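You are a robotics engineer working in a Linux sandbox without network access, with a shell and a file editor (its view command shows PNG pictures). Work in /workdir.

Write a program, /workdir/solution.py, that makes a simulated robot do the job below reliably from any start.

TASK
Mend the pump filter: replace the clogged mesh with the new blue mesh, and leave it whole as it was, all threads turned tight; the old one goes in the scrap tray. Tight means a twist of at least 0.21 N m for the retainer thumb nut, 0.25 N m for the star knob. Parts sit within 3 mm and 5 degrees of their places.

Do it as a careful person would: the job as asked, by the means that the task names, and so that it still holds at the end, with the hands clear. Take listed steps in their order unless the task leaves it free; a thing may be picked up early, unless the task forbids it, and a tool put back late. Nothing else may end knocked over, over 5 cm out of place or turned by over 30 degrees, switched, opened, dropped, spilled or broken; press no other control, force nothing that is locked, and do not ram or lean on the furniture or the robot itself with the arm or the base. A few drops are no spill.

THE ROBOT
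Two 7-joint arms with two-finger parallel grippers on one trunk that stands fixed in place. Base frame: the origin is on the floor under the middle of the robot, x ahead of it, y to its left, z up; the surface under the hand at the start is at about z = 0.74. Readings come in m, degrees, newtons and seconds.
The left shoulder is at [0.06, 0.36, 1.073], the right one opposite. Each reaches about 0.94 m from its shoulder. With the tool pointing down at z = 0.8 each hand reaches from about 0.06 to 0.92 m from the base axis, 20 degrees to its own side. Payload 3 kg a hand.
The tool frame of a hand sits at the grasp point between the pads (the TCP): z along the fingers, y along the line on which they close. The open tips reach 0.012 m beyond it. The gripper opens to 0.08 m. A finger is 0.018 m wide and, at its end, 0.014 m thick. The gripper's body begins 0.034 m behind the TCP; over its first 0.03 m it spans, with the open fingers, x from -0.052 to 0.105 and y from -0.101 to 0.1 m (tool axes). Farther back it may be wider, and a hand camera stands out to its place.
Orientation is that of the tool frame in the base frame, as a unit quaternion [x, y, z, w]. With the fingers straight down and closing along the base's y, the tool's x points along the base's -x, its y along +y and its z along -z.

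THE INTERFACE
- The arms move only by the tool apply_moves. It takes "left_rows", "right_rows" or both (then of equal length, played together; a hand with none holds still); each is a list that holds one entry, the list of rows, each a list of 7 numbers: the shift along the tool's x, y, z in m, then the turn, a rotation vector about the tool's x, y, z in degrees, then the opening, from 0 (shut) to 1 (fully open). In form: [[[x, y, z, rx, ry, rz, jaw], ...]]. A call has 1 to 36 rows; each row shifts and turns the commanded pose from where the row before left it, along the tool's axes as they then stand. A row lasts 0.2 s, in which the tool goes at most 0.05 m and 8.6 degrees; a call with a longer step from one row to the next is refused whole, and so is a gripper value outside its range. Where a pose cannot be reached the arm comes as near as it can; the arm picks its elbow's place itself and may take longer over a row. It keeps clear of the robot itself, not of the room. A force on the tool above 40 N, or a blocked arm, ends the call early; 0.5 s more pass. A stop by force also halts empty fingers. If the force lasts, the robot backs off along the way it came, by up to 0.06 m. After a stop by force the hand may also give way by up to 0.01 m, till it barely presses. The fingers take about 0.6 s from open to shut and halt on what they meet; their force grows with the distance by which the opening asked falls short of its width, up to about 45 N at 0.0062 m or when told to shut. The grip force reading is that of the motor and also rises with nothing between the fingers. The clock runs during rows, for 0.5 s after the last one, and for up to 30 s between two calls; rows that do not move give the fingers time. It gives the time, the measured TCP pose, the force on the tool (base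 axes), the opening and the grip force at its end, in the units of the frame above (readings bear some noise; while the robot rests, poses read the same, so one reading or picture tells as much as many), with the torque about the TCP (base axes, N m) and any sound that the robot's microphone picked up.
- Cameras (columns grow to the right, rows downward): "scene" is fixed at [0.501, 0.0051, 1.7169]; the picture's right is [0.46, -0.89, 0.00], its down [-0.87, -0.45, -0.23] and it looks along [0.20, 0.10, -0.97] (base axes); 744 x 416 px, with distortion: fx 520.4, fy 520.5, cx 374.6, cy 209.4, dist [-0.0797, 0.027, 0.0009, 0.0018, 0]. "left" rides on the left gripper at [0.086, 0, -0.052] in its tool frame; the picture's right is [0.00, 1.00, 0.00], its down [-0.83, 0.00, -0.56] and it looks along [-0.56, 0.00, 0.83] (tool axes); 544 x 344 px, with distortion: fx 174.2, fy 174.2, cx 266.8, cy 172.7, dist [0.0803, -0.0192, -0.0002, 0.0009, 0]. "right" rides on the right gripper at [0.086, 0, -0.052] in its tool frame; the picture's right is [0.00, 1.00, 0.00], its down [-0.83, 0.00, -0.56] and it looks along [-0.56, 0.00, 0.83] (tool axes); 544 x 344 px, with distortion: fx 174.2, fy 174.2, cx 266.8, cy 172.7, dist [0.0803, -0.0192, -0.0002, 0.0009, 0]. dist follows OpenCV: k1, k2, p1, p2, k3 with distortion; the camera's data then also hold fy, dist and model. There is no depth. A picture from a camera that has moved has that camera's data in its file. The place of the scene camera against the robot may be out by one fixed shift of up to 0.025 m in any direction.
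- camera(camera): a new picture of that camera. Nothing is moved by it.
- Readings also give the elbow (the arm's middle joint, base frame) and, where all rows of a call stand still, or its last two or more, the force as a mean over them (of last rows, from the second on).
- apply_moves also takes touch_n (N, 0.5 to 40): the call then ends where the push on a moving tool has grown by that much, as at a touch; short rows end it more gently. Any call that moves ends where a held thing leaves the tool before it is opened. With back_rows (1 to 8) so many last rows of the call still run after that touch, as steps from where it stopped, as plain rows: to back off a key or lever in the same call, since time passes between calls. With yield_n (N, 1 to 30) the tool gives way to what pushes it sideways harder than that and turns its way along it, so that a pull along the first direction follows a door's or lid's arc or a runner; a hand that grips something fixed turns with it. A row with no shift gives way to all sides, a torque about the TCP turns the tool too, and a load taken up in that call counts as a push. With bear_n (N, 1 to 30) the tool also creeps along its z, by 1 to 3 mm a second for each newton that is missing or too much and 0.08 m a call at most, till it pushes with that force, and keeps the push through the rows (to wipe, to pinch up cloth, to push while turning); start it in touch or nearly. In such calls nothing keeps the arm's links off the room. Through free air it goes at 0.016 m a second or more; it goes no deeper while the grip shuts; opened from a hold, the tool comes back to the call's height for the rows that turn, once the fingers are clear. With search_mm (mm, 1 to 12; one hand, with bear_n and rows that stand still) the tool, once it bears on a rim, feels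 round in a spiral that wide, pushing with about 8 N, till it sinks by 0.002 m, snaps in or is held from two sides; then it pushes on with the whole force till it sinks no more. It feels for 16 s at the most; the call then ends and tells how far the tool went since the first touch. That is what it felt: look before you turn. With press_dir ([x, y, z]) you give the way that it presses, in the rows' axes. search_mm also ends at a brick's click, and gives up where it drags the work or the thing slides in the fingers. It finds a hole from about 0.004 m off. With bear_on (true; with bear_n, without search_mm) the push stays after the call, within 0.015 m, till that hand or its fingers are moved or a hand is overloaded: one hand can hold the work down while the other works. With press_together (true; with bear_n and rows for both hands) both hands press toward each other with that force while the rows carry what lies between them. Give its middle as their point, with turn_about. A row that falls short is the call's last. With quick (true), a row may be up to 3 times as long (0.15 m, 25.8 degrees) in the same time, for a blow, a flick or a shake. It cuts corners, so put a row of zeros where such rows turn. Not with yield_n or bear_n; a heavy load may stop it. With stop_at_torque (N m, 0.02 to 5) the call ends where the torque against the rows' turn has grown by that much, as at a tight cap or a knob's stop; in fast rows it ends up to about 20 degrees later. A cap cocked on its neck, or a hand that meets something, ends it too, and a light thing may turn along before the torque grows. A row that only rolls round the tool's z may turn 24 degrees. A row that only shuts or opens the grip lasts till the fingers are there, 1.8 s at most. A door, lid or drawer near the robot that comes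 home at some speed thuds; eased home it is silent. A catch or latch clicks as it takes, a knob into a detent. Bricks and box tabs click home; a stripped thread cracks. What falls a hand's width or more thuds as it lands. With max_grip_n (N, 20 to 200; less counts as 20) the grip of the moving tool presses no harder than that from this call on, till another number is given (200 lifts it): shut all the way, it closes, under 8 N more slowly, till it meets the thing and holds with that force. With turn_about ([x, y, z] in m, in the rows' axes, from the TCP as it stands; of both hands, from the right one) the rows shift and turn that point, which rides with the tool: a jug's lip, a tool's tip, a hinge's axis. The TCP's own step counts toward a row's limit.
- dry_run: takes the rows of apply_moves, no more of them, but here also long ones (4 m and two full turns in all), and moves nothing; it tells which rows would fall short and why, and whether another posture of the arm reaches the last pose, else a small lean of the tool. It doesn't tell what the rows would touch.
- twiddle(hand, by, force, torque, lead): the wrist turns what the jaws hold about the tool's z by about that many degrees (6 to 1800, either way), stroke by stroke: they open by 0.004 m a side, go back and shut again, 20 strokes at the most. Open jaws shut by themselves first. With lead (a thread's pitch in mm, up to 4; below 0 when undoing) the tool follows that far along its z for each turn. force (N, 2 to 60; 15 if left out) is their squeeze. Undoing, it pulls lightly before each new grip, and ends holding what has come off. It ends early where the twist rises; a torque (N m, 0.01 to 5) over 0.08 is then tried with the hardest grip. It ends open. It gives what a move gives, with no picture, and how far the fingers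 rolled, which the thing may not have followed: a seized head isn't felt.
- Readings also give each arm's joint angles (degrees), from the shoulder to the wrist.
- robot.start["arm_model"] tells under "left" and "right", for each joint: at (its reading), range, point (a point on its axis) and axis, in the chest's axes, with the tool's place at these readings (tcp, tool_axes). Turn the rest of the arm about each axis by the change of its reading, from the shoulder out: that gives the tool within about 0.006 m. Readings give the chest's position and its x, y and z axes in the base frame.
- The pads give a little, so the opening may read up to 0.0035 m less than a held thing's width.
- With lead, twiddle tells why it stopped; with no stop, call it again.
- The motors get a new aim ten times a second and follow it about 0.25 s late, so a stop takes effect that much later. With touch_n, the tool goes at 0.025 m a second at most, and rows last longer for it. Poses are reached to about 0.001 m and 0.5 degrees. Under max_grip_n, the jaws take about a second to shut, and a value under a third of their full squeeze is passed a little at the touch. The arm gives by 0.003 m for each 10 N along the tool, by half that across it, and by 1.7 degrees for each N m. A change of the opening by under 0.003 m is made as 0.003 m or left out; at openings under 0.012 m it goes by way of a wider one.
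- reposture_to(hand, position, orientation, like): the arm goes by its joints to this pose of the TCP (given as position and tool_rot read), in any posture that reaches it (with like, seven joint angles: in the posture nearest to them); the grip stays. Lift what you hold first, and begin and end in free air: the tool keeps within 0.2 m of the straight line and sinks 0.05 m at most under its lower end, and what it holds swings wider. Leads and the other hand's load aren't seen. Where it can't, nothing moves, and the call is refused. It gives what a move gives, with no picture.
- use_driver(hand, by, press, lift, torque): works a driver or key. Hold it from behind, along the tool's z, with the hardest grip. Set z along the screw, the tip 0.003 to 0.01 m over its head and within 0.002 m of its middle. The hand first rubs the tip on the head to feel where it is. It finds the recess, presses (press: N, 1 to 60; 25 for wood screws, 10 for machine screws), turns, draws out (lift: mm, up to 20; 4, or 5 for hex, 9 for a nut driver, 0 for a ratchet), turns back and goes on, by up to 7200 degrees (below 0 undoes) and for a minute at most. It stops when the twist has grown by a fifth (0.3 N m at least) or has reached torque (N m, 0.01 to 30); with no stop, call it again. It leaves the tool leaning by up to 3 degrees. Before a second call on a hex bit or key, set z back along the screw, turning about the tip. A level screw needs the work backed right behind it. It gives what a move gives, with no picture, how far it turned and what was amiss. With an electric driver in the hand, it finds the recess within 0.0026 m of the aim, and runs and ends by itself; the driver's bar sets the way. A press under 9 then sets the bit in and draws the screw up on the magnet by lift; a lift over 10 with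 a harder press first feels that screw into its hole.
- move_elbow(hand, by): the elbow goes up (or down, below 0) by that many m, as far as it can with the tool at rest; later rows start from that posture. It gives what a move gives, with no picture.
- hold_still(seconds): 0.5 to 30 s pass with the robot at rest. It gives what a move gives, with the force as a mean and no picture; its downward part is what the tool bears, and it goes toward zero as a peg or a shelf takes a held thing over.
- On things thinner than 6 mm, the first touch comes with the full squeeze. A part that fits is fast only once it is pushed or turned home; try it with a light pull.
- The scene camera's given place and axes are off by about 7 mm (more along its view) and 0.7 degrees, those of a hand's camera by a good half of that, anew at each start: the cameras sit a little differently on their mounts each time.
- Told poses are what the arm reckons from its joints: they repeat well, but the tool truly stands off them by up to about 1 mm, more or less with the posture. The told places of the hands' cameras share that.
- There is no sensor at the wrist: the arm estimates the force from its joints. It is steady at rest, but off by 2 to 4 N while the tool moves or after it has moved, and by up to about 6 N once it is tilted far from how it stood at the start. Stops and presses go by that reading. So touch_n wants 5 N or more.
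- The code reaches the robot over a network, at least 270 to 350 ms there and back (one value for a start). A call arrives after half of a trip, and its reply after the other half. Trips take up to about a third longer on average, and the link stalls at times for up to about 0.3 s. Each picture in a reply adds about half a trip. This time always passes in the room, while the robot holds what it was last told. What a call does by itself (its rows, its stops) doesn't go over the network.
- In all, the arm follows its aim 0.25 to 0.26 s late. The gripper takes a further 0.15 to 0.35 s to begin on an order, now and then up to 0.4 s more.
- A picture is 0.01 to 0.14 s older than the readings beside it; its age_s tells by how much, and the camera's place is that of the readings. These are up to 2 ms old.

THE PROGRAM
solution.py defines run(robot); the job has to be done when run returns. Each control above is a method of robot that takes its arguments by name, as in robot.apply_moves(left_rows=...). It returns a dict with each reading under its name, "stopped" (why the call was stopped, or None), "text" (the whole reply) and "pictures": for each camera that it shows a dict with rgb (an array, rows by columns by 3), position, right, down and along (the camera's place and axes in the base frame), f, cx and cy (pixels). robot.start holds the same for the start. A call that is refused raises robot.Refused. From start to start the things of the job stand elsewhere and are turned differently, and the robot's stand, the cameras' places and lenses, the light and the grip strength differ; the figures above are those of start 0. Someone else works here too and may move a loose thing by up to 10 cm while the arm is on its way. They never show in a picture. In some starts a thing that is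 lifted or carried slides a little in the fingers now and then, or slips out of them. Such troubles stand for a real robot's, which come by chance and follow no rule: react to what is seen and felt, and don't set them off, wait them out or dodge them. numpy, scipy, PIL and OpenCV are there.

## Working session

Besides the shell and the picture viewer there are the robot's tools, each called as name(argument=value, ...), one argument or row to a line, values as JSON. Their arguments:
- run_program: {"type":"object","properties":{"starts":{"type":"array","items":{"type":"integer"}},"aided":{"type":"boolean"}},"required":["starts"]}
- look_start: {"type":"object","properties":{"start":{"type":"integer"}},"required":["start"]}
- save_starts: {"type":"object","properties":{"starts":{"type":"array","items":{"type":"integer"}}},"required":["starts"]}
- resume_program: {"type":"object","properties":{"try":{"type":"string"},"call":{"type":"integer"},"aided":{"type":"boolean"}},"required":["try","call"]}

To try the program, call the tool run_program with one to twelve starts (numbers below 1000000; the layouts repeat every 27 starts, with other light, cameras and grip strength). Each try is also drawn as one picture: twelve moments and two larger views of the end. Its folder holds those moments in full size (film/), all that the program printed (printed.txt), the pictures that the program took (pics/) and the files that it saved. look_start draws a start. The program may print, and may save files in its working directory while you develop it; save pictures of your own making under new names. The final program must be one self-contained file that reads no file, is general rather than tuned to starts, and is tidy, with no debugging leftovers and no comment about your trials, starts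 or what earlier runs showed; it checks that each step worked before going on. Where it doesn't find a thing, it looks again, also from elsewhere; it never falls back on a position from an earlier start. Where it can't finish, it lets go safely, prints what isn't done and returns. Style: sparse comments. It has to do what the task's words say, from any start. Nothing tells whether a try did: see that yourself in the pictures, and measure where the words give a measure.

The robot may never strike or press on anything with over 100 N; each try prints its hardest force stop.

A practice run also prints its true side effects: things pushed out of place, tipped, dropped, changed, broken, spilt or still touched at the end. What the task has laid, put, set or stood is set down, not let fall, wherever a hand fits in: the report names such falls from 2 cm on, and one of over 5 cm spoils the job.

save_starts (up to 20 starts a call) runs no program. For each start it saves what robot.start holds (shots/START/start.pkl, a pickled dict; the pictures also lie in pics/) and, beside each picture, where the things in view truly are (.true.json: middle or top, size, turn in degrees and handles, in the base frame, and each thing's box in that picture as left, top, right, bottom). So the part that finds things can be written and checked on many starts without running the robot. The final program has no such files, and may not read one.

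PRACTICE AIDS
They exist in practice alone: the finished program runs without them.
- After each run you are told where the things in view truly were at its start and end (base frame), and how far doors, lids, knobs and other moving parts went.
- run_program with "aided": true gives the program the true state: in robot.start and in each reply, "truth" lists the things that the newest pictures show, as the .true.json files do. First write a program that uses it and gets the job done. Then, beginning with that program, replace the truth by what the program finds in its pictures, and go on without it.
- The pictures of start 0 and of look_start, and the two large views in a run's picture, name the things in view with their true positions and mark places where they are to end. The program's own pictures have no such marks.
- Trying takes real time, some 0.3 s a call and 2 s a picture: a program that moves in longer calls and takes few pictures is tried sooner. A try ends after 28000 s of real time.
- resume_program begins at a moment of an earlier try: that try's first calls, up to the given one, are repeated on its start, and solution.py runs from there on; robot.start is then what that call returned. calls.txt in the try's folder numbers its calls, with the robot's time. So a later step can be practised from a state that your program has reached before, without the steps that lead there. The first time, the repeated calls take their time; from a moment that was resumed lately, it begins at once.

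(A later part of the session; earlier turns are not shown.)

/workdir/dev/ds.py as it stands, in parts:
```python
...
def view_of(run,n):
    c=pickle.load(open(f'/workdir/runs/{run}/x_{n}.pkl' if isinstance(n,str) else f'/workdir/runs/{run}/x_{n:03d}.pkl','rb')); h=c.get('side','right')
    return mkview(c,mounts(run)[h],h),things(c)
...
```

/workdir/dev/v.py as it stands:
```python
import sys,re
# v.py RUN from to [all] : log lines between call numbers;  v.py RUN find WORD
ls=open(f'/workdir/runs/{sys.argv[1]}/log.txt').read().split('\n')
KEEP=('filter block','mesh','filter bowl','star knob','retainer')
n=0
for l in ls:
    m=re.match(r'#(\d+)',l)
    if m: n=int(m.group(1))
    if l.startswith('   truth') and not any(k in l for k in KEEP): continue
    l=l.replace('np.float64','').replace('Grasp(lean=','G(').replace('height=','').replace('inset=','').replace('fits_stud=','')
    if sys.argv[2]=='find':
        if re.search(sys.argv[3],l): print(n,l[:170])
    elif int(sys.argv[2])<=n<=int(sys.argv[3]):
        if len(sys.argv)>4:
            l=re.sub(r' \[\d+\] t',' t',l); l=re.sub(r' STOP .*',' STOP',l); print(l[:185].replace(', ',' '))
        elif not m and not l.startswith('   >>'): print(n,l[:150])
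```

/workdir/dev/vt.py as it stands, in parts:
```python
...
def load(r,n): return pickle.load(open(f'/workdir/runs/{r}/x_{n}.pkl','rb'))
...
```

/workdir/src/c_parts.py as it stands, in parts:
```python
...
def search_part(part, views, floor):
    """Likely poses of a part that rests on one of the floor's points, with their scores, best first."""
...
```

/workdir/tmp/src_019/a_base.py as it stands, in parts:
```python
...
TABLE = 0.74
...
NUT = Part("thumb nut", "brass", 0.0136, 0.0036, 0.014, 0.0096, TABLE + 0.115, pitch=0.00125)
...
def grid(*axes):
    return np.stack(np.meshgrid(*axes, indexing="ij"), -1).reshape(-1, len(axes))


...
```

run_program(
  starts=[70,56,73,84,86,87,90,92,93,95,105,107],
  aided=true,
)

```text
start 70: the program ran to its end; ended at 1582 s after 590 calls; force stops 0; side effects: none; picture: runs/022_start70/film.png
truly, at the start (base frame, m): pump filter block middle [0.797, -0.074, 0.817], turned -119.0 degrees; blue mesh middle [0.821, -0.363, 0.777], turned 35.0 degrees; filter bowl middle [0.797, -0.074, 0.83], turned -119.0 degrees; star knob middle [0.797, -0.074, 0.889], turned -119.0 degrees; scrap top [0.913, 0.147, 0.744], turned -105.0 degrees
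truly, at the end (base frame, m): 
truly, parts that move: battery pack C latch turns from 0 (shut) to 60 (open) degrees: -0 at the start, -0 to -0 on the way, -0 at the end
thumb nut: the thumb nut slipped out of the fingers
thumb nut: the thumb nut was not found
thumb nut: the thumb nut was not found
thumb nut: the thumb nut was not found
thumb nut: the right arm fell short of its aim
thumb nut: the thumb nut was not found
Stopped: the thumb nut could not be brought to the bench. Not done: thumb nut to the bench, retainer to the bench, clogged mesh to the tray, blue mesh to the stud, retainer to the stud, thumb nut to the stud, bowl to the stud, star knob to the stud, clogged mesh to the tray

start 56: the program ran to its end; ended at 851 s after 316 calls; force stops 0; side effects: none; picture: runs/022_start56/film.png
truly, at the start (base frame, m): pump filter block middle [0.816, -0.168, 0.817], turned -110.0 degrees; blue mesh middle [0.841, -0.331, 0.777], turned 70.0 degrees; filter bowl middle [0.816, -0.168, 0.83], turned -110.0 degrees; star knob middle [0.816, -0.168, 0.889], turned -110.0 degrees; scrap top [0.831, 0.159, 0.744], turned -109.0 degrees; scrap tray middle [0.831, 0.159, 0.752], turned -109.0 degrees; white work shorts middle [0.744, 0.421, 0.773], its own corners (two of the hem, then the upper outer ends) [[0.698, 0.431, 0.741], [0.707, 0.302, 0.741], [0.812, 0.302, 0.746], [0.837, 0.451, 0.742]], the middle of its top edge [0.764, 0.345, 0.741], 18% lying open; folded work shorts middle [0.75, 0.219, 0.658], turned -89.0 degrees
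truly, at the end (base frame, m): pump filter block middle [0.814, -0.167, 0.817], turned -109.0 degrees; blue mesh middle [0.814, -0.167, 0.816], turned 83.0 degrees; filter bowl middle [0.814, -0.166, 0.83], turned -108.0 degrees; star knob middle [0.814, -0.167, 0.889], turned 172.0 degrees; clogged mesh middle [0.802, 0.136, 0.773], turned -91.0 degrees; scrap top [0.831, 0.159, 0.744], turned -109.0 degrees; white work shorts middle [0.744, 0.421, 0.773], its own corners (two of the hem, then the upper outer ends) [[0.698, 0.431, 0.741], [0.707, 0.302, 0.741], [0.812, 0.302, 0.746], [0.837, 0.451, 0.742]], the middle of its top edge [0.764, 0.345, 0.741], 18% lying open
truly, parts that move: battery pack A latch turns from 0 (shut) to 60 (open) degrees: 0 at the start, 0 to 0 on the way, 0 at the end
The filter is mended.

start 73: the program ran to its end; ended at 897 s after 331 calls; force stops 1, the hardest at 40 N; side effects: none; picture: runs/022_start73/film.png
truly, at the start (base frame, m): pump filter block middle [0.744, -0.058, 0.817], turned -65.0 degrees; blue mesh middle [0.578, -0.341, 0.777], turned -86.0 degrees; filter bowl middle [0.744, -0.058, 0.83], turned -65.0 degrees; star knob middle [0.744, -0.058, 0.889], turned -65.0 degrees; scrap top [0.832, 0.164, 0.744], turned -76.0 degrees; parts board middle [0.718, -0.361, 0.75], turned -74.0 degrees; white work shorts middle [0.694, 0.471, 0.773], its own corners (two of the hem, then the upper outer ends) [[0.648, 0.481, 0.741], [0.657, 0.352, 0.741], [0.762, 0.352, 0.746], [0.787, 0.501, 0.742]], the middle of its top edge [0.714, 0.395, 0.741], 18% lying open
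truly, at the end (base frame, m): pump filter block middle [0.74, -0.058, 0.817], turned -62.0 degrees; filter bowl middle [0.74, -0.058, 0.83], turned -63.0 degrees; star knob middle [0.74, -0.058, 0.889], turned -122.0 degrees; clogged mesh middle [0.838, 0.172, 0.773], turned -47.0 degrees; scrap top [0.832, 0.164, 0.744], turned -76.0 degrees; white work shorts middle [0.694, 0.471, 0.773], its own corners (two of the hem, then the upper outer ends) [[0.648, 0.481, 0.741], [0.657, 0.352, 0.741], [0.762, 0.352, 0.746], [0.787, 0.501, 0.742]], the middle of its top edge [0.714, 0.395, 0.741], 18% lying open; parts board middle [0.718, -0.361, 0.75], turned -74.0 degrees
truly, parts that move: battery pack A latch turns from 0 (shut) to 60 (open) degrees: 0 at the start, 0 to 0 on the way, 0 at the end
thumb nut: stopped in row 9 (right hand): the force on the tool passed its limit at 40 N (the readings are from after the stop); the commanded pose is now the measured one
The filter is mended.

start 84: the program ran to its end; ended at 836 s after 310 calls; force stops 0; side effects: none; picture: runs/022_start84/film.png
truly, at the start (base frame, m): pump filter block middle [0.705, -0.208, 0.817], turned -112.0 degrees; blue mesh middle [0.711, -0.357, 0.777], turned -134.0 degrees; filter bowl middle [0.705, -0.208, 0.83], turned -112.0 degrees; star knob middle [0.705, -0.208, 0.889], turned -112.0 degrees; scrap top [0.819, 0.092, 0.744], turned -66.0 degrees; parts board middle [0.789, -0.47, 0.75], turned -90.0 degrees; scrap tray middle [0.819, 0.092, 0.752], turned -66.0 degrees; white work shorts middle [0.744, 0.421, 0.773], its own corners (two of the hem, then the upper outer ends) [[0.698, 0.431, 0.741], [0.707, 0.302, 0.741], [0.812, 0.302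, 0.746], [0.837, 0.451, 0.742]], the middle of its top edge [0.764, 0.345, 0.741], 18% lying open
truly, at the end (base frame, m): pump filter block middle [0.705, -0.208, 0.817], turned -112.0 degrees; blue mesh middle [0.705, -0.208, 0.816], turned -123.0 degrees; filter bowl middle [0.705, -0.208, 0.83], turned -96.0 degrees; star knob middle [0.705, -0.208, 0.889], turned -47.0 degrees; clogged mesh middle [0.828, 0.092, 0.773], turned -94.0 degrees; scrap top [0.819, 0.092, 0.744], turned -66.0 degrees; white work shorts middle [0.744, 0.421, 0.773], its own corners (two of the hem, then the upper outer ends) [[0.698, 0.431, 0.741], [0.707, 0.302, 0.741], [0.812, 0.302, 0.746], [0.837, 0.451, 0.742]], the middle of its top edge [0.764, 0.345, 0.741], 18% lying open
The filter is mended.

start 86: the program ran to its end; ended at 866 s after 314 calls; force stops 0; side effects: none; picture: runs/022_start86/film.png
truly, at the start (base frame, m): pump filter block middle [0.72, -0.191, 0.817], turned -45.0 degrees; blue mesh middle [0.588, -0.48, 0.777], turned 82.0 degrees; filter bowl middle [0.72, -0.191, 0.83], turned -45.0 degrees; star knob middle [0.72, -0.191, 0.889], turned -45.0 degrees; scrap top [0.776, 0.089, 0.744], turned -127.0 degrees; scrap tray middle [0.776, 0.089, 0.752], turned -127.0 degrees; white work shorts middle [0.694, 0.371, 0.773], its own corners (two of the hem, then the upper outer ends) [[0.648, 0.381, 0.741], [0.657, 0.252, 0.741], [0.761, 0.253, 0.746], [0.787, 0.401, 0.742]], the middle of its top edge [0.714, 0.295, 0.741], 18% lying open
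truly, at the end (base frame, m): pump filter block middle [0.719, -0.191, 0.817], turned -45.0 degrees; filter bowl middle [0.719, -0.191, 0.83], turned -45.0 degrees; star knob middle [0.719, -0.191, 0.889], turned -54.0 degrees; clogged mesh middle [0.776, 0.095, 0.773], turned -27.0 degrees; scrap top [0.776, 0.089, 0.744], turned -127.0 degrees; white work shorts middle [0.694, 0.371, 0.773], its own corners (two of the hem, then the upper outer ends) [[0.648, 0.381, 0.741], [0.657, 0.252, 0.741], [0.761, 0.253, 0.746], [0.787, 0.401, 0.742]], the middle of its top edge [0.714, 0.295, 0.741], 18% lying open; parts board middle [0.712, -0.509, 0.75], turned -100.0 degrees
truly, parts that move: battery pack A latch turns from 0 (shut) to 60 (open) degrees: 0 at the start, 0 to 0 on the way, 0 at the end
retainer: the fingers missed the retainer
The filter is mended.

start 87: the program ran to its end; ended at 808 s after 304 calls; force stops 1, the hardest at 40 N; side effects: none; picture: runs/022_start87/film.png
truly, at the start (base frame, m): pump filter block middle [0.724, -0.192, 0.817], turned -137.0 degrees; blue mesh middle [0.633, -0.447, 0.777], turned -40.0 degrees; filter bowl middle [0.724, -0.192, 0.83], turned -137.0 degrees; star knob middle [0.724, -0.192, 0.889], turned -137.0 degrees; scrap top [0.77, 0.151, 0.744], turned -81.0 degrees; scrap tray middle [0.77, 0.151, 0.752], turned -81.0 degrees; white work shorts middle [0.744, 0.421, 0.773], its own corners (two of the hem, then the upper outer ends) [[0.698, 0.431, 0.741], [0.707, 0.302, 0.741], [0.812, 0.302, 0.746], [0.837, 0.451, 0.742]], the middle of its top edge [0.764, 0.345, 0.741], 18% lying open; folded work shorts middle [0.745, 0.213, 0.642], turned -91.0 degrees
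truly, at the end (base frame, m): pump filter block middle [0.721, -0.191, 0.817], turned -136.0 degrees; filter bowl middle [0.72, -0.19, 0.83], turned -134.0 degrees; star knob middle [0.721, -0.191, 0.889], turned 167.0 degrees; clogged mesh middle [0.775, 0.157, 0.773], turned -118.0 degrees; scrap top [0.77, 0.151, 0.744], turned -81.0 degrees; white work shorts middle [0.744, 0.421, 0.773], its own corners (two of the hem, then the upper outer ends) [[0.698, 0.431, 0.741], [0.707, 0.302, 0.741], [0.812, 0.302, 0.746], [0.837, 0.451, 0.742]], the middle of its top edge [0.764, 0.345, 0.741], 18% lying open
The filter is mended.

start 90: the program ran to its end; ended at 828 s after 308 calls; force stops 0; side effects: none; picture: runs/022_start90/film.png
truly, at the start (base frame, m): pump filter block middle [0.768, -0.093, 0.817], turned -109.0 degrees; blue mesh middle [0.69, -0.299, 0.777], turned -179.0 degrees; filter bowl middle [0.768, -0.093, 0.83], turned -109.0 degrees; star knob middle [0.768, -0.093, 0.889], turned -109.0 degrees; scrap top [0.775, 0.147, 0.744], turned -127.0 degrees; parts board middle [0.69, -0.413, 0.75], turned -89.0 degrees; scrap tray middle [0.775, 0.147, 0.752], turned -127.0 degrees; white work shorts middle [0.694, 0.471, 0.773], its own corners (two of the hem, then the upper outer ends) [[0.648, 0.481, 0.741], [0.657, 0.352, 0.741], [0.762, 0.352, 0.746], [0.787, 0.501, 0.742]], the middle of its top edge [0.714, 0.395, 0.741], 18% lying open
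truly, at the end (base frame, m): pump filter block middle [0.767, -0.093, 0.817], turned -109.0 degrees; blue mesh middle [0.767, -0.093, 0.816], turned -45.0 degrees; filter bowl middle [0.768, -0.093, 0.83], turned -110.0 degrees; star knob middle [0.767, -0.093, 0.889], turned -153.0 degrees; clogged mesh middle [0.776, 0.151, 0.773], turned -95.0 degrees; scrap top [0.775, 0.147, 0.744], turned -127.0 degrees; white work shorts middle [0.694, 0.471, 0.773], its own corners (two of the hem, then the upper outer ends) [[0.648, 0.481, 0.741], [0.657, 0.352, 0.741], [0.762, 0.352, 0.746], [0.787, 0.501, 0.742]], the middle of its top edge [0.714, 0.395, 0.741], 18% lying open; parts board middle [0.69, -0.413, 0.75], turned -89.0 degrees
The filter is mended.

start 92: the program ran to its end; ended at 822 s after 305 calls; force stops 0; side effects: none; picture: runs/022_start92/film.png
truly, at the start (base frame, m): pump filter block middle [0.784, -0.129, 0.817], turned -126.0 degrees; blue mesh middle [0.725, -0.363, 0.777], turned 44.0 degrees; filter bowl middle [0.784, -0.129, 0.83], turned -126.0 degrees; star knob middle [0.784, -0.129, 0.889], turned -126.0 degrees; scrap top [0.799, 0.208, 0.744], turned -114.0 degrees; scrap tray middle [0.799, 0.208, 0.752], turned -114.0 degrees
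truly, at the end (base frame, m): pump filter block middle [0.782, -0.128, 0.817], turned -125.0 degrees; blue mesh middle [0.783, -0.128, 0.816], turned 63.0 degrees; filter bowl middle [0.783, -0.129, 0.83], turned -125.0 degrees; star knob middle [0.782, -0.128, 0.889], turned -24.0 degrees; clogged mesh middle [0.771, 0.189, 0.773], turned -106.0 degrees; scrap top [0.799, 0.208, 0.744], turned -114.0 degrees
The filter is mended.

start 93: the program ran to its end; ended at 828 s after 308 calls; force stops 0; side effects: none; picture: runs/022_start93/film.png
truly, at the start (base frame, m): pump filter block middle [0.791, -0.092, 0.817], turned -91.0 degrees; blue mesh middle [0.807, -0.336, 0.777], turned -11.0 degrees; filter bowl middle [0.791, -0.092, 0.83], turned -91.0 degrees; star knob middle [0.791, -0.092, 0.889], turned -91.0 degrees; scrap top [0.845, 0.129, 0.744], turned -120.0 degrees; scrap tray middle [0.845, 0.129, 0.752], turned -120.0 degrees; white work shorts middle [0.744, 0.421, 0.773], its own corners (two of the hem, then the upper outer ends) [[0.698, 0.431, 0.741], [0.707, 0.302, 0.741], [0.812, 0.302, 0.746], [0.837, 0.451, 0.742]], the middle of its top edge [0.764, 0.345, 0.741], 18% lying open; folded work shorts middle [0.745, 0.213, 0.642], turned -91.0 degrees
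truly, at the end (base frame, m): pump filter block middle [0.791, -0.092, 0.817], turned -91.0 degrees; blue mesh middle [0.79, -0.092, 0.816], turned 5.0 degrees; filter bowl middle [0.79, -0.092, 0.83], turned -90.0 degrees; star knob middle [0.791, -0.092, 0.889], turned 140.0 degrees; clogged mesh middle [0.82, 0.122, 0.773], turned -76.0 degrees; scrap top [0.845, 0.129, 0.744], turned -120.0 degrees; white work shorts middle [0.744, 0.421, 0.773], its own corners (two of the hem, then the upper outer ends) [[0.698, 0.431, 0.741], [0.707, 0.302, 0.741], [0.812, 0.302, 0.746], [0.837, 0.451, 0.742]], the middle of its top edge [0.764, 0.345, 0.741], 18% lying open
The filter is mended.

start 95: the program ran to its end; ended at 834 s after 314 calls; force stops 0; side effects: none; picture: runs/022_start95/film.png
truly, at the start (base frame, m): pump filter block middle [0.729, -0.063, 0.817], turned -66.0 degrees; blue mesh middle [0.692, -0.372, 0.777], turned -167.0 degrees; filter bowl middle [0.729, -0.063, 0.83], turned -66.0 degrees; star knob middle [0.729, -0.063, 0.889], turned -66.0 degrees; scrap top [0.786, 0.178, 0.744], turned -84.0 degrees; white work shorts middle [0.694, 0.471, 0.773], its own corners (two of the hem, then the upper outer ends) [[0.648, 0.481, 0.741], [0.657, 0.352, 0.741], [0.762, 0.352, 0.746], [0.787, 0.501, 0.742]], the middle of its top edge [0.714, 0.395, 0.741], 18% lying open; scrap tray middle [0.786, 0.178, 0.752], turned -84.0 degrees
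truly, at the end (base frame, m): pump filter block middle [0.727, -0.064, 0.817], turned -65.0 degrees; blue mesh middle [0.726, -0.064, 0.816], turned -21.0 degrees; filter bowl middle [0.726, -0.064, 0.83], turned -65.0 degrees; star knob middle [0.727, -0.064, 0.889], turned -19.0 degrees; clogged mesh middle [0.78, 0.175, 0.773], turned -49.0 degrees; scrap top [0.786, 0.178, 0.744], turned -84.0 degrees; white work shorts middle [0.694, 0.471, 0.773], its own corners (two of the hem, then the upper outer ends) [[0.648, 0.481, 0.741], [0.657, 0.352, 0.741], [0.762, 0.352, 0.746], [0.787, 0.501, 0.742]], the middle of its top edge [0.714, 0.395, 0.741], 18% lying open; parts board middle [0.695, -0.427, 0.75], turned -93.0 degrees
truly, parts that move: battery pack A latch turns from 0 (shut) to 60 (open) degrees: 0 at the start, 0 to 0 on the way, 0 at the end
thumb nut: the thumb nut slipped out of the fingers
The filter is mended.

start 105: the program ran to its end; ended at 850 s after 308 calls; force stops 0; side effects: none; picture: runs/022_start105/film.png
truly, at the start (base frame, m): pump filter block middle [0.812, -0.151, 0.817], turned -71.0 degrees; blue mesh middle [0.66, -0.398, 0.777], turned -159.0 degrees; filter bowl middle [0.812, -0.151, 0.83], turned -71.0 degrees; star knob middle [0.812, -0.151, 0.889], turned -71.0 degrees; scrap top [0.861, 0.1, 0.744], turned -88.0 degrees; parts board middle [0.792, -0.45, 0.75], turned -86.0 degrees; white work shorts middle [0.744, 0.421, 0.773], its own corners (two of the hem, then the upper outer ends) [[0.698, 0.431, 0.741], [0.707, 0.302, 0.741], [0.812, 0.302, 0.746], [0.837, 0.451, 0.742]], the middle of its top edge [0.764, 0.345, 0.741], 18% lying open
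truly, at the end (base frame, m): pump filter block middle [0.811, -0.151, 0.817], turned -71.0 degrees; blue mesh middle [0.811, -0.151, 0.816], turned -20.0 degrees; filter bowl middle [0.811, -0.151, 0.83], turned -71.0 degrees; star knob middle [0.811, -0.151, 0.889], turned 46.0 degrees; clogged mesh middle [0.841, 0.085, 0.773], turned -56.0 degrees; scrap top [0.861, 0.1, 0.744], turned -88.0 degrees; white work shorts middle [0.744, 0.421, 0.773], its own corners (two of the hem, then the upper outer ends) [[0.698, 0.431, 0.741], [0.707, 0.302, 0.741], [0.812, 0.302, 0.746], [0.837, 0.451, 0.742]], the middle of its top edge [0.764, 0.345, 0.741], 18% lying open
truly, parts that move: battery pack A latch turns from 0 (shut) to 60 (open) degrees: 0 at the start, 0 to 0 on the way, 0 at the end
The filter is mended.

start 107: the program ran to its end; ended at 903 s after 342 calls; force stops 0; side effects: none; picture: runs/022_start107/film.png
truly, at the start (base frame, m): pump filter block middle [0.708, -0.144, 0.817], turned -43.0 degrees; blue mesh middle [0.697, -0.296, 0.754], turned -4.0 degrees; filter bowl middle [0.708, -0.144, 0.83], turned -43.0 degrees; star knob middle [0.708, -0.144, 0.889], turned -43.0 degrees; scrap top [0.694, 0.111, 0.744], turned -82.0 degrees; scrap tray middle [0.694, 0.111, 0.752], turned -82.0 degrees; white work shorts middle [0.694, 0.421, 0.773], its own corners (two of the hem, then the upper outer ends) [[0.648, 0.431, 0.741], [0.657, 0.302, 0.741], [0.762, 0.302, 0.746], [0.787, 0.451, 0.742]], the middle of its top edge [0.714, 0.345, 0.741], 18% lying open
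truly, at the end (base frame, m): pump filter block middle [0.706, -0.143, 0.817], turned -44.0 degrees; blue mesh middle [0.707, -0.143, 0.816], turned 64.0 degrees; filter bowl middle [0.707, -0.143, 0.83], turned -53.0 degrees; star knob middle [0.706, -0.143, 0.889], turned -120.0 degrees; clogged mesh middle [0.694, 0.114, 0.773], turned -27.0 degrees; scrap top [0.694, 0.111, 0.744], turned -82.0 degrees; white work shorts middle [0.694, 0.421, 0.773], its own corners (two of the hem, then the upper outer ends) [[0.648, 0.431, 0.741], [0.657, 0.302, 0.741], [0.762, 0.302, 0.746], [0.787, 0.451, 0.742]], the middle of its top edge [0.714, 0.345, 0.741], 18% lying open; parts board middle [0.713, -0.457, 0.75], turned -94.0 degrees
bowl: the bowl slipped out of the fingers
The filter is mended.
```

```bash
cd /workdir; n=$(grep -n "MISHAP" runs/022_start70/log.txt | head -1 | cut -d: -f1); sed -n "$((n-14)),$((n+62))p" runs/022_start70/log.txt | sed -E 's/ \[[0-9]+\] t/ t/; s/, / /g; s/np.float64//g' | cut -c1-200; python3 dev/v.py 022_start70 find 'truth retainer thumb|truth pump' 
```

```text
#120 t 312.8 5 rows r touch_n=8 p [0.798 -0.0744 0.8766] tilt 0.1 F [-4.0 -0.3 -0.5] Tz -0.05 w 0.0264 g 40.9 q [-28 71 -190] STOP stopped in row 3 (right hand): the force on the tool changed
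draw up 0.014 True rose 0.0 [-4.0 -0.3 -0.5]
#121 t 313.9 1 rows r  p [0.798 -0.0744 0.8766] tilt 0.1 F [-3.1 0.0 -0.7] Tz -0.07 w 0.0264 g 41.0 q [-28 71 -190] 
#122 t 318.0 14 rows r  p [0.7976 -0.0736 0.8774] tilt 0.2 F [-1.7 1.3 1.0] Tz -0.07 w 0.0414 g 0.0 q [12 68 96] 
#123 t 319.0 1 rows r  p [0.7984 -0.0745 0.8768] tilt 0.1 F [-1.5 0.5 1.8] Tz -0.09 w 0.0414 g 0.1 q [12 68 96] 
#124 t 320.5 1 rows r max_grip_n=200 p [0.7976 -0.0746 0.8765] tilt 0.1 F [-5.5 0.1 1.0] Tz -0.1 w 0.0264 g 41.3 q [12 68 96] 
#125 t 325.2 14 rows r yield_n=3 p [0.7976 -0.0744 0.8768] tilt 0.2 F [-3.1 3.5 2.2] Tz -0.01 w 0.0264 g 41.3 q [-28 71 -191] 
#126 t 327.0 5 rows r touch_n=8 p [0.7979 -0.0741 0.8914] tilt 0.3 F [-2.4 2.9 -0.9] Tz -0.09 w 0.0264 g 41.4 q [-28 72 -191] 
draw up 0.014 False rose 14.6 [-2.4 2.9 -0.9]
#127 t 329.3 7 rows r touch_n=13 p [0.7981 -0.0741 0.9229] tilt 0.3 F [-1.0 1.7 -1.6] Tz -0.17 w 0.0264 g 41.1 q [-27 75 -192] 
draw up 0.031199968008061907 False rose 32.1 [-1.0 1.7 -1.6]
#128 t 331.7 17 rows r  p [0.8204 -0.1458 0.8951] tilt 0.0 F [-1.3 -0.6 0.7] Tz 0.0 w 0.0 g 21.0 q [-23 71 -165] STOP stopped in row 8 (right hand): the held thing left the tool;
   >> heard: thud
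   >> stopped in row 8 (right hand): the held thing left the tool; the commanded pose is now the measured one
@ MISHAP thumb nut the thumb nut slipped out of the fingers
#129 t 333.4 1 rows r  p [0.8205 -0.1458 0.8952] tilt 0.0 F [-0.8 0.0 0.9] Tz -0.05 w 0.0463 g 0.1 q [-23 71 -165] 
search thumb nut []
#130 t 335.1 4 rows r  p [0.82 -0.1457 0.9503] tilt 0.1 F [-1.8 1.2 0.7] Tz -0.13 w 0.0463 g 0.1 q [-22 77 -163] 
#131 picture right
   truth pump filter block [0.797 -0.075 0.817] yaw -118.0 tilt 0
   truth mesh retainer [0.798 -0.075 0.85] yaw -118.0 tilt 0
   truth clogged mesh [0.798 -0.075 0.816] yaw -118.0 tilt 0
#132 t 337.8 6 rows r  p [0.8205 -0.1457 0.9498] tilt 0.3 F [-3.0 0.3 0.5] Tz 0.05 w 0.0463 g 0.0 q [-11 75 -76] 
#133 picture right
search thumb nut [([0.861 0.112 0.762] 0 (0.75)) ([0.864 0.136 0.758] 0 (0.64)) ([0.859 0.126 0.761] 0 (0.64)) ([0.865 0.138 0.761] 0 (0.62))]
#134 t 344.6 17 rows r  p [0.8251 0.0909 0.8162] tilt 38.1 F [-0.4 1.4 1.6] Tz -0.12 w 0.0463 g 0.0 q [-30 20 -112] 
#135 picture right
   truth white work shorts [0.794 0.471 0.773] yaw None tilt None
examine thumb nut [0.8559 0.1181 0.7616] [-0.9396  0.197   0.2797] scores [0.53 0.5  0.46 0.45]
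#136 t 348.1 7 rows r  p [0.82 0.0965 0.8135] tilt 38.0 F [-0.2 0.7 -0.4] Tz -0.11 w 0.0463 g 0.0 q [-45 23 -181] 
#137 picture right
examine thumb nut [0.8543 0.1073 0.7575] [-0.9799  0.1996  0.    ] scores [0.41 0.55 0.52 0.49]
#138 t 354.2 13 rows r  p [0.8179 0.0862 0.8088] tilt 38.0 F [-1.1 0.9 1.1] Tz -0.12 w 0.0463 g 0.2 q [-6 15 -32] 
#139 picture right
examine thumb nut [0.8522 0.1216 0.7576] [ 0.8963 -0.4434  0.    ] scores [0.43 0.45 0.44 0.41]
#140 t 364.8 33 rows r  p [0.7691 -0.4125 0.8927] tilt 0.1 F [-2.4 3.9 2.1] Tz -0.07 w 0.0463 g 0.0 q [26 57 86] 
#141 picture right
examine thumb nut [ 0.7544 -0.4165  0.7616] [0.6973 0.7168 0.    ] scores [0.3  0.43 0.41 0.4 ]
#142 t 368.4 8 rows r  p [0.7988 -0.1936 0.9499] tilt 0.4 F [-2.2 -1.5 -0.4] Tz -0.06 w 0.0463 g 0.0 q [20 69 91] 
#143 picture right
#144 t 372.6 14 rows r  p [0.7994 -0.1947 0.95] tilt 0.3 F [-2.0 -0.5 -0.2] Tz 0.0 w 0.0463 g 0.1 q [-7 67 -122] 
#145 picture right
search thumb nut [([0.859 0.116 0.761] 0 (0.61)) ([0.868 0.073 0.751] 1 (0.55)) ([0.869 0.067 0.755] -1 (0.54)) ([0.859 0.116 0.758] 0 (0.52))]
#146 t 380.5 17 rows r  p [0.8322 0.0538 0.8388] tilt 24.8 F [-0.3 2.3 0.6] Tz -0.17 w 0.0463 g 0.1 q [-27 42 -192] 
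#147 picture right
examine thumb nut [0.8653 0.0854 0.7576] [0.2888 0.9574 0.    ] scores [0.22 0.61 0.58 0.57]
#148 t 384.9 11 rows r  p [0.8154 0.0574 0.8826] tilt 25.1 F [1.1 -0.1 0.1] Tz -0.09 w 0.0463 g 0.1 q [-14 37 -104] 
#149 picture right
examine thumb nut [0.8548 0.1072 0.761 ] [-0.969   0.2416  0.051 ] scores [0.54 0.66 0.59 0.57]
#150 t 391.7 17 rows r  p [0.8191 0.0861 0.8138] tilt 38.0 F [-0.4 -0.6 -0.5] Tz -0.12 w 0.0463 g 0.1 q [28 18 56] 
#151 picture right
examine thumb nut [0.859  0.138  0.7578] [ 0.969  -0.2472  0.    ] scores [0.47 0.49 0.49 0.45]
#152 t 397.0 7 rows r  p [0.7593 -0.0138 0.9455] tilt 12.0 F [-1.2 -0.3 0.7] Tz -0.17 w 0.0463 g 0.0 q [22 51 59] 
#153 picture right
#154 t 399.7 6 rows r  p [0.7596 -0.0135 0.9452] tilt 12.1 F [-2.1 2.2 1.1] Tz -0.11 w 0.0463 g 0.1 q [7 49 -24] 
#155 picture right
search thumb nut [([0.868 0.19 0.757] 0 (0.66)) ([0.855 0.148 0.762] 0 (0.65)) ([0.872 0.187 0.757] 0 (0.64)) ([0.878 0.206 0.757] 0 (0.63))]
#156 t 407.4 17 rows r  p [0.7978 0.1427 0.8649] tilt 37.9 F [0.2 1.6 -0.6] Tz -0.15 w 0.0463 g 0.1 q [-26 22 -158] 
#157 picture right
examine thumb nut [0.8729 0.1896 0.7574] [ 0.9279 -0.2874  0.2376] scores [0.62 0.56 0.54 0.52]
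#158 t 410.9 8 rows r  p [0.8028 0.1439 0.8655] tilt 37.7 F [-1.0 1.0 -0.2] Tz -0.14 w 0.0463 g 0.0 q [0 23 -80] 
#159 picture right
examine thumb nut [0.873  0.194  0.7606] [ 0.9415 -0.3043  0.1451] scores [0.61 0.6  0.59 0.58]
#160 t 416.5 12 rows r  p [0.8036 0.1462 0.8682] tilt 38.4 F [-0.1 0.5 0.2] Tz -0.08 w 0.0463 g 0.1 q [38 27 85] 
#161 picture right
examine thumb nut [0.8932 0.2234 0.7535] [-0.0004 -1.      0.    ] scores [0.48 0.53 0.51 0.5 ]
#162 t 422.1 3 rows r  p [0.8047 0.1153 0.8386] tilt 38.0 F [-0.9 1.6 -0.5] Tz -0.31 w 0.0463 g 0.1 q [40 21 81] 
#163 picture right
examine thumb nut [0.8598 0.1524 0.7618] [-0.9491  0.1117 -0.2944] scores [0.51 0.48 0.44 0.42]
#164 t 426.9 14 rows r  p [0.8098 0.1195 0.8376] tilt 37.8 F [-2.0 0.1 -0.4] Tz -0.1 w 0.0463 g 0.0 q [-34 22 -155] 
#165 picture right
examine thumb nut [0.8628 0.1569 0.7576] [ 0.9627 -0.2705  0.    ] scores [0.42 0.5  0.49 0.49]
#166 t 432.0 8 rows r  p [0.8127 0.1243 0.8349] tilt 38.3 F [-1.6 0.3 1.0] Tz -0.17 w 0.0463 g 0.1 q [-11 21 -75] 
#167 picture right
examine thumb nut [0.8628 0.1569 0.7576] [ 0.9648 -0.2629  0.    ] scores [0.48 0.5  0.49 0.48]
#168 t 439.9 17 rows r  p [0.7782 -0.3943 0.9516] tilt 0.2 F [-1.3 3.1 1.8] Tz -0.07 w 0.0463 g 0.0 q [-4 60 -108] 
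#169 picture right
0    truth pump filter block [0.797, -0.074, 0.817] yaw -119.0 tilt 0
83    truth retainer thumb nut [0.797, -0.074, 0.862] yaw -119.0 tilt 0
131    truth pump filter block [0.797, -0.075, 0.817] yaw -118.0 tilt 0
```

```bash
cd /workdir && for s in 73 87; do n=$(grep -n "passed its limit" runs/022_start$s/log.txt | head -1 | cut -d: -f1); sed -n "$((n-7)),$((n+5))p" runs/022_start$s/log.txt | sed -E 's/ \[[0-9]+\] t/ t/; s/, / /g; s/np.float64//g' | cut -c1-180; echo; done
```

```text
#201 t 510.9 28 rows r  p [0.7426 -0.0596 0.9222] tilt 0.0 F [0.3 0.6 -0.5] Tz 0.08 w 0.0264 g 44.7 q [-35 68 -184] 
#202 picture right
   truth retainer thumb nut [0.743 -0.06 0.915] yaw -61.0 tilt 0
in hand thumb nut [ 0.7426 -0.0596  0.9142]
hover block [ 0.3064 -0.3838] score 0.87
#203 t 512.8 3 rows r touch_n=7 p [0.7433 -0.0595 0.9116] tilt 0.0 F [-1.0 2.1 0.2] Tz 0.02 w 0.0264 g 43.9 q [-36 67 -184] 
#204 t 515.4 13 rows r touch_n=6.5 p [0.743 -0.0588 0.8842] tilt 0.1 F [-1.0 1.1 -0.2] Tz 0.06 w 0.0264 g 43.5 q [-37 64 -183] STOP stopped in row 9 (right hand): the force on the 
   >> stopped in row 9 (right hand): the force on the tool passed its limit at 40 N (the readings are from after the stop); the commanded pose is now the measured one
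@ MISHAP thumb nut stopped in row 9 (right hand): the force on the tool passed its limit at 40 N (the readings are from after the stop); the commanded pose is now the measured one
#205 t 517.8 8 rows r touch_n=13 p [0.743 -0.0588 0.9215] tilt 0.0 F [-0.9 1.3 0.3] Tz -0.04 w 0.0264 g 44.2 q [-35 68 -184] 
draw up 0.037799984016958055 False rose 37.3 [-0.9 1.3 0.3]
#206 t 524.0 27 rows r  p [0.8152 -0.3197 0.7917] tilt 0.0 F [-1.2 -0.6 -0.1] Tz 0.0 w 0.0264 g 43.8 q [-16 54 -83] 
#207 picture right

hover block [0.1284 0.4016] score 0.95
#184 t 459.3 3 rows r touch_n=7 p [0.723 -0.1896 0.9134] tilt 0.1 F [1.2 -1.0 1.1] Tz 0.17 w 0.0296 g 24.3 q [-24 55 -136] 
#185 t 461.9 15 rows r touch_n=6.5 p [0.7235 -0.1898 0.8862] tilt 0.1 F [-2.8 -1.1 -0.5] Tz 0.17 w 0.0291 g 21.9 q [-25 53 -136] STOP stopped in row 9 (right hand): the force on th
#186 t 463.4 10 rows r touch_n=6.5 p [0.7236 -0.1898 0.8862] tilt 0.1 F [-3.2 -0.3 -0.7] Tz 0.14 w 0.0291 g 21.5 q [-25 53 -136] STOP stopped in row 3 (right hand): the force on th
put on stud retainer height 25.4
#187 t 467.3 3 rows r bear_n=8 search_mm=4 p [0.7236 -0.1905 0.8615] tilt 0.1 F [-1.8 -0.4 0.6] Tz 0.11 w 0.0291 g 21.7 q [-26 50 -135] STOP stopped in row 3 (right hand): the forc
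   >> the right tool went since the first touch: [0.0 -0.001 -0.025]
   >> stopped in row 3 (right hand): the force on the tool passed its limit at 40 N (the readings are from after the stop); the commanded pose is now the measured one
#188 t 469.2 5 rows r touch_n=6.5 p [0.7238 -0.1904 0.8615] tilt 0.1 F [-1.3 0.0 -0.1] Tz 0.06 w 0.0291 g 20.9 q [-26 50 -135] STOP stopped in row 5 (right hand): the force on the 
after search retainer height 0.7
#189 t 470.6 1 rows r  p [0.7238 -0.1903 0.8614] tilt 0.1 F [-1.4 -0.2 0.1] Tz 0.04 w 0.0429 g 0.1 q [-26 50 -135] 
#190 t 472.3 4 rows r  p [0.723 -0.19 0.9438] tilt 0.2 F [-0.2 -1.9 -1.1] Tz 0.07 w 0.0429 g 0.0 q [-23 58 -142] 
#191 picture right
```

View /workdir/runs/022_start70/film.png

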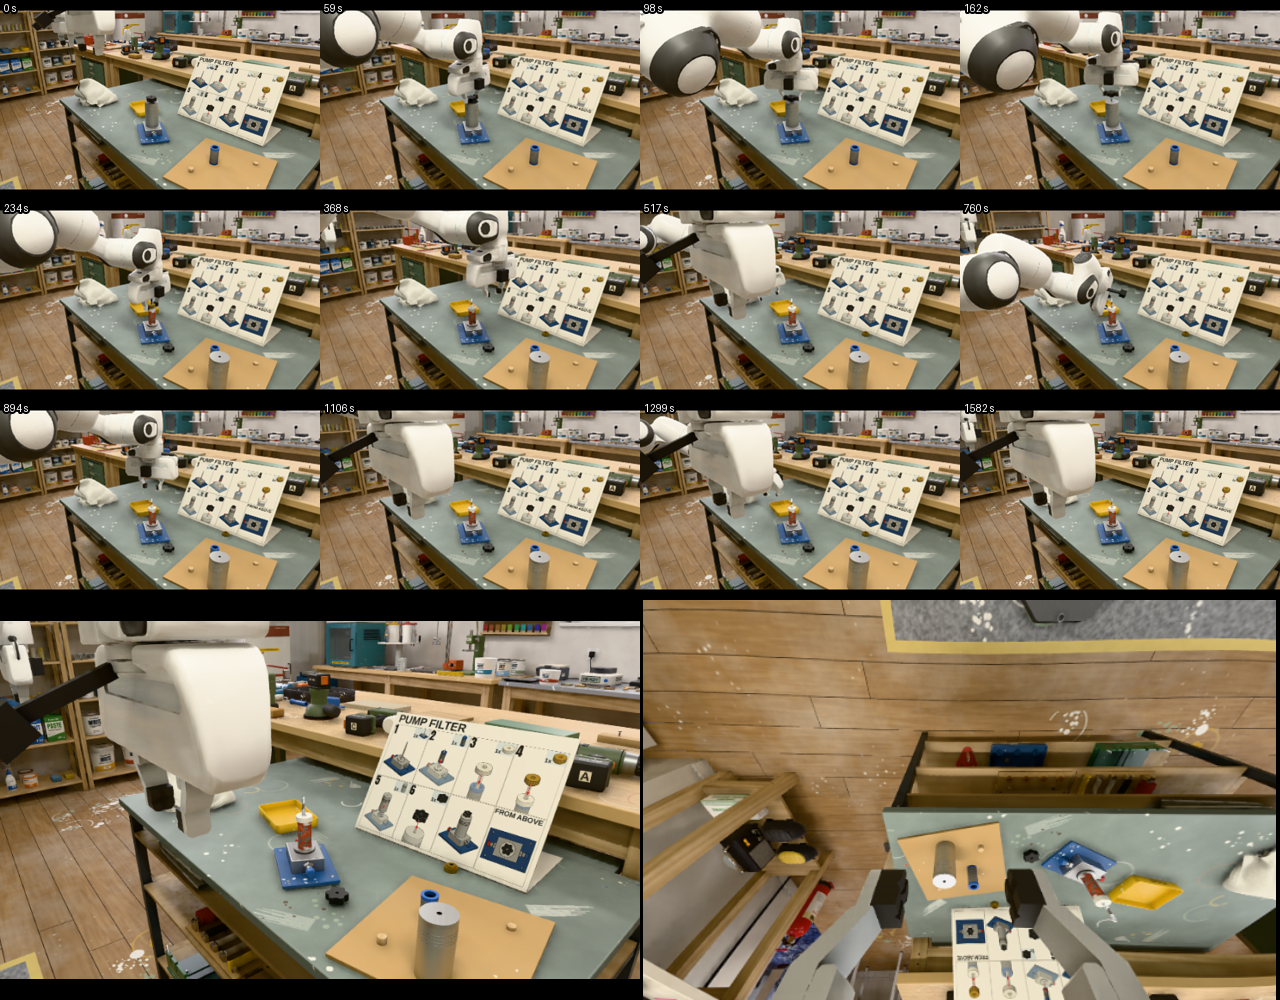

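```bash
cd /workdir && ls runs/022_start70/film | head -20; cat dev/show.py | head -20; python3 - <<'E'
import pickle,glob
for f in sorted(glob.glob('runs/022_start70/x_*.pkl')):
    d=pickle.load(open(f,'rb')); t=d['truth']; t=t['things'] if isinstance(t,dict) else t
    for th in t or []:
        if 'nut' in th['name'] and int(f[-7:-4])>120: print(f[-7:-4], th['name'], th.get('centre'))
E
```

```text
00_0s.png
01_59s.png
02_98s.png
03_162s.png
04_234s.png
05_368s.png
06_517s.png
07_760s.png
08_894s.png
09_1106s.png
10_1299s.png
11_1582s.png
# show.py scale cols run:call ...   (crop with @x,y,w,h)
import sys,pickle,cv2,numpy as np
sc,cols=float(sys.argv[1]),int(sys.argv[2]); ims=[]
for a in sys.argv[3:]:
    a,_,crop=a.partition('@'); r,n=a.split(':'); im=pickle.load(open('/workdir/runs/%s/x_%03d.pkl'%(r,int(n)),'rb'))['rgb'][:,:,::-1]
    if crop: x,y,w,h=map(int,crop.split(',')); im=im[y:y+h,x:x+w]
    im=cv2.resize(im,None,fx=sc,fy=sc,interpolation=cv2.INTER_CUBIC); cv2.putText(im,a,(3,14),0,.5,(255,0,255),1); ims.append(im)
while len(ims)%cols: ims.append(ims[0]*0)
cv2.imwrite('/workdir/tmp/m1.png',np.vstack([np.hstack(ims[j:j+cols]) for j in range(0,len(ims),cols)]))
135 rail thumb nut [0.685, -0.033, 0.467]
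139 rail thumb nut [0.685, -0.033, 0.467]
151 rail thumb nut [0.685, -0.033, 0.467]
159 rail thumb nut [0.685, -0.033, 0.467]
163 rail thumb nut [0.685, -0.033, 0.467]
165 rail thumb nut [0.685, -0.033, 0.467]
167 rail thumb nut [0.685, -0.033, 0.467]
363 rail thumb nut [0.685, -0.033, 0.467]
371 rail thumb nut [0.685, -0.033, 0.467]
377 rail thumb nut [0.685, -0.033, 0.467]
381 rail thumb nut [0.685, -0.033, 0.467]
387 rail thumb nut [0.685, -0.033, 0.467]
387 rail thumb nut [0.685, -0.093, 0.467]
387 rail thumb nut [0.685, -0.153, 0.467]
387 rail thumb nut [0.685, -0.213, 0.467]
389 rail thumb nut [0.685, -0.033, 0.467]
389 rail thumb nut [0.685, -0.093, 0.467]
391 rail thumb nut [0.685, -0.033, 0.467]
433 rail thumb nut [0.685, -0.033, 0.467]
447 rail thumb nut [0.685, -0.033, 0.467]
453 rail thumb nut [0.685, -0.153, 0.467]
453 rail thumb nut [0.685, -0.213, 0.467]
453 rail thumb nut [0.685, -0.093, 0.467]
453 rail thumb nut [0.685, -0.033, 0.467]
455 rail thumb nut [0.685, -0.033, 0.467]
459 rail thumb nut [0.685, -0.033, 0.467]
463 rail thumb nut [0.685, -0.033, 0.467]
468 rail thumb nut [0.685, -0.033, 0.467]
473 rail thumb nut [0.685, -0.033, 0.467]
475 rail thumb nut [0.685, -0.033, 0.467]
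522 rail thumb nut [0.685, -0.033, 0.467]
526 rail thumb nut [0.685, -0.033, 0.467]
528 rail thumb nut [0.685, -0.033, 0.467]
532 rail thumb nut [0.685, -0.033, 0.467]
```

```bash
cd /workdir && for s in 95 107; do n=$(grep -n "MISHAP" runs/022_start$s/log.txt | head -1 | cut -d: -f1); sed -n "$((n-4)),$((n+75))p" runs/022_start$s/log.txt | grep -E "MISHAP|@ plan|truth (retainer thumb|filter bowl)|^search|left the tool|put down" | grep -v ">>" | sed -E 's/ \[[0-9]+\] t/ t/; s/, / /g; s/np.float64//g; s/Grasp\(lean=/G(/g; s/(height|inset|fits_stud|endwise)=//g' | cut -c1-170; echo; done; cat dev/ds.py | head -40
```

```text
#116 t 305.5 36 rows r  p [0.5877 -0.4406 0.7938] tilt 0.2 F [-0.1 0.7 -0.9] Tz -0.17 w 0.0 g 33.4 q [4 24 -17] STOP stopped in row 32 (right hand): the held thing left t
@ MISHAP thumb nut the thumb nut slipped out of the fingers
search thumb nut []
   truth retainer thumb nut [0.588 -0.44 0.755] yaw 119.0 tilt 0
search thumb nut [([0.587 -0.441 0.755] 1 (0.94)) ([0.587 -0.44 0.755] -1 (0.9)) ([0.759 -0.704 0.754] 0 (0.69)) ([0.621 -0.712 0.747] -1 (0.6))]
@ plan right G(0 0.008 0 True False tips_to=None) [ 0.587  -0.4406  0.763 ] [ 0.5881 -0.4223  0.763 ] bench
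   truth retainer thumb nut [0.588 -0.422 0.784] yaw -149.0 tilt 0
put down thumb nut height 0.8
   truth retainer thumb nut [0.588 -0.422 0.755] yaw -148.0 tilt 0
@ plan right G(0 0.0108 0 True False tips_to=None) [ 0.7271 -0.0635  0.8608] [ 0.6922 -0.4999  0.7638] bench
put down retainer height -0.3
@ plan right G(42 0.018 0.003 True False tips_to=None) [ 0.725  -0.0644  0.8362] [0.7769 0.1723 0.7932] tray

#70 t 179.2 27 rows r touch_n=13 p [0.7063 -0.146 0.9226] tilt 0.2 F [1.7 0.0 0.3] Tz -0.08 w 0.0103 g 0.1 q [9 53 85] STOP stopped in row 13 (right hand): the held thing
@ MISHAP bowl the bowl slipped out of the fingers
   truth filter bowl [0.71 -0.144 0.837] yaw -49.0 tilt 2
@ plan right G(0 0.032 0 True False tips_to=None) [ 0.7062 -0.1462  0.8694] [ 0.6185 -0.4466  0.8295] bench
   truth filter bowl [0.621 -0.446 0.828] yaw -79.0 tilt 2
put down bowl height 1.2
   truth filter bowl [0.623 -0.447 0.797] yaw -79.0 tilt 0
   truth retainer thumb nut [0.708 -0.144 0.862] yaw -43.0 tilt 0
@ plan right G(0 0.008 0 True False tips_to=None) [ 0.7064 -0.1461  0.87  ] [ 0.8192 -0.4315  0.763 ] bench

from vt import *
import vt, glob, re, os
vt.VERB=False
NAMES={KNOB:'star knob',BOWL:'filter bowl',NUT:'retainer thumb nut',RETAINER:'mesh retainer',NEW_MESH:'blue mesh',OLD_MESH:'clogged mesh'}
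def mounts(run):
    M={'right':np.zeros(6),'left':np.zeros(6)}
    if not run.startswith('006'):
        for m in re.finditer(r'^mount (\w+) \[(.*?)\] \[(.*?)\]',open(f'/workdir/runs/{run}/log.txt').read(),re.M):
            M[m[1]]=np.r_[np.array(m[2].split(),float)/1000,np.array(m[3].split(),float)]
    else: M['right']=pickle.load(open('/workdir/tmp/mounts.pkl','rb'))[run]
    return M
def things(c):
    t=c.get('truth') or []; t=t['things'] if isinstance(t,dict) else t
    return {x['name']:x for x in t if x.get('centre',[0,0,1])[2]>.7}
def pics(run):
    M=mounts(run); known={}
    S=pickle.load(open('/workdir/shots/%d/start.pkl'%(int(run.split('start')[1])%27),'rb'))
    for f in sorted(glob.glob(f'/workdir/runs/{run}/x_*.pkl'),key=os.path.getmtime):
        c=pickle.load(open(f,'rb')); h=c.get('side','right'); T=things(c); known.update(T)
        yield os.path.basename(f)[2:-4],c,h,M[h],T,dict(known)
def view_of(run,n):
    c=pickle.load(open(f'/workdir/runs/{run}/x_{n}.pkl' if isinstance(n,str) else f'/workdir/runs/{run}/x_{n:03d}.pkl','rb')); h=c.get('side','right')
    return mkview(c,mounts(run)[h],h),things(c)
_fx={}
def scene_of(known,run=None):
    sc=Scene()
    if run:
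        if run not in _fx:
            i=int(run.split('start')[1])%27; vs=[shot(i),shot(i,'left')]; _fx[run]={k:find_fixture(vs,k) for k in ('board','tray')}
            for m in re.finditer(r'^fixture (board) \[(.*?)\] (\S+)',open(f'/workdir/runs/{run}/log.txt').read(),re.M): _fx[run][m[1]]=flat(*map(float,m[2].split()),0,float(m[3]))
        sc.fixtures.update(_fx[run])
    for k,n in (('block','pump filter block'),('board','parts board'),('tray','scrap tray')):
        if n in known: sc.fixtures[k]=flat(*known[n]['centre'][:2],0,known[n]['yaw'])
    return sc
def resting(T,part,c,h):
    t=T.get(NAMES[part])
    if t is None or t['foot_top_z'][0]>.752 or np.linalg.norm(np.array(t['centre'])-c[h+'_p'])<part.length/2+.012: return None
    return t
def true_frames(part,t):
    p=np.array(t['centre'])
```

```bash
cd /workdir && cat > dev/t31.py <<'E'
from ds import *
run='022_start70'
vs=[view_of(run,n)[0] for n in (131,133,143,145)]
pts=np.c_[grid(np.arange(.85,1.1,.004),np.arange(-.4,-.1,.004)),np.zeros(63*75)][:,:3]; pts[:,2]=TABLE
for f,s in search_part(NUT,vs,pts)[:3]: print(f[:3,3].round(3),f[:3,2].round(2),round(s,2),np.hypot(f[0,3]-.06,f[1,3]+.36).round(3))
E
cd dev && python3 t31.py; python3 show.py 1.3 2 022_start70:131 022_start70:133 022_start70:143 022_start70:145
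```

```text
Traceback (most recent call last):
  File "/workdir/dev/t31.py", line 4, in <module>
    pts=np.c_[grid(np.arange(.85,1.1,.004),np.arange(-.4,-.1,.004)),np.zeros(63*75)][:,:3]; pts[:,2]=TABLE
        ~~~~~^^^^^^^^^^^^^^^^^^^^^^^^^^^^^^^^^^^^^^^^^^^^^^^^^^^^^^^^^^^^^^^^^^^^^^^
ValueError: all the input array dimensions except for the concatenation axis must match exactly, but along dimension 0, the array at index 0 has size 4788 and the array at index 1 has size 4725
```

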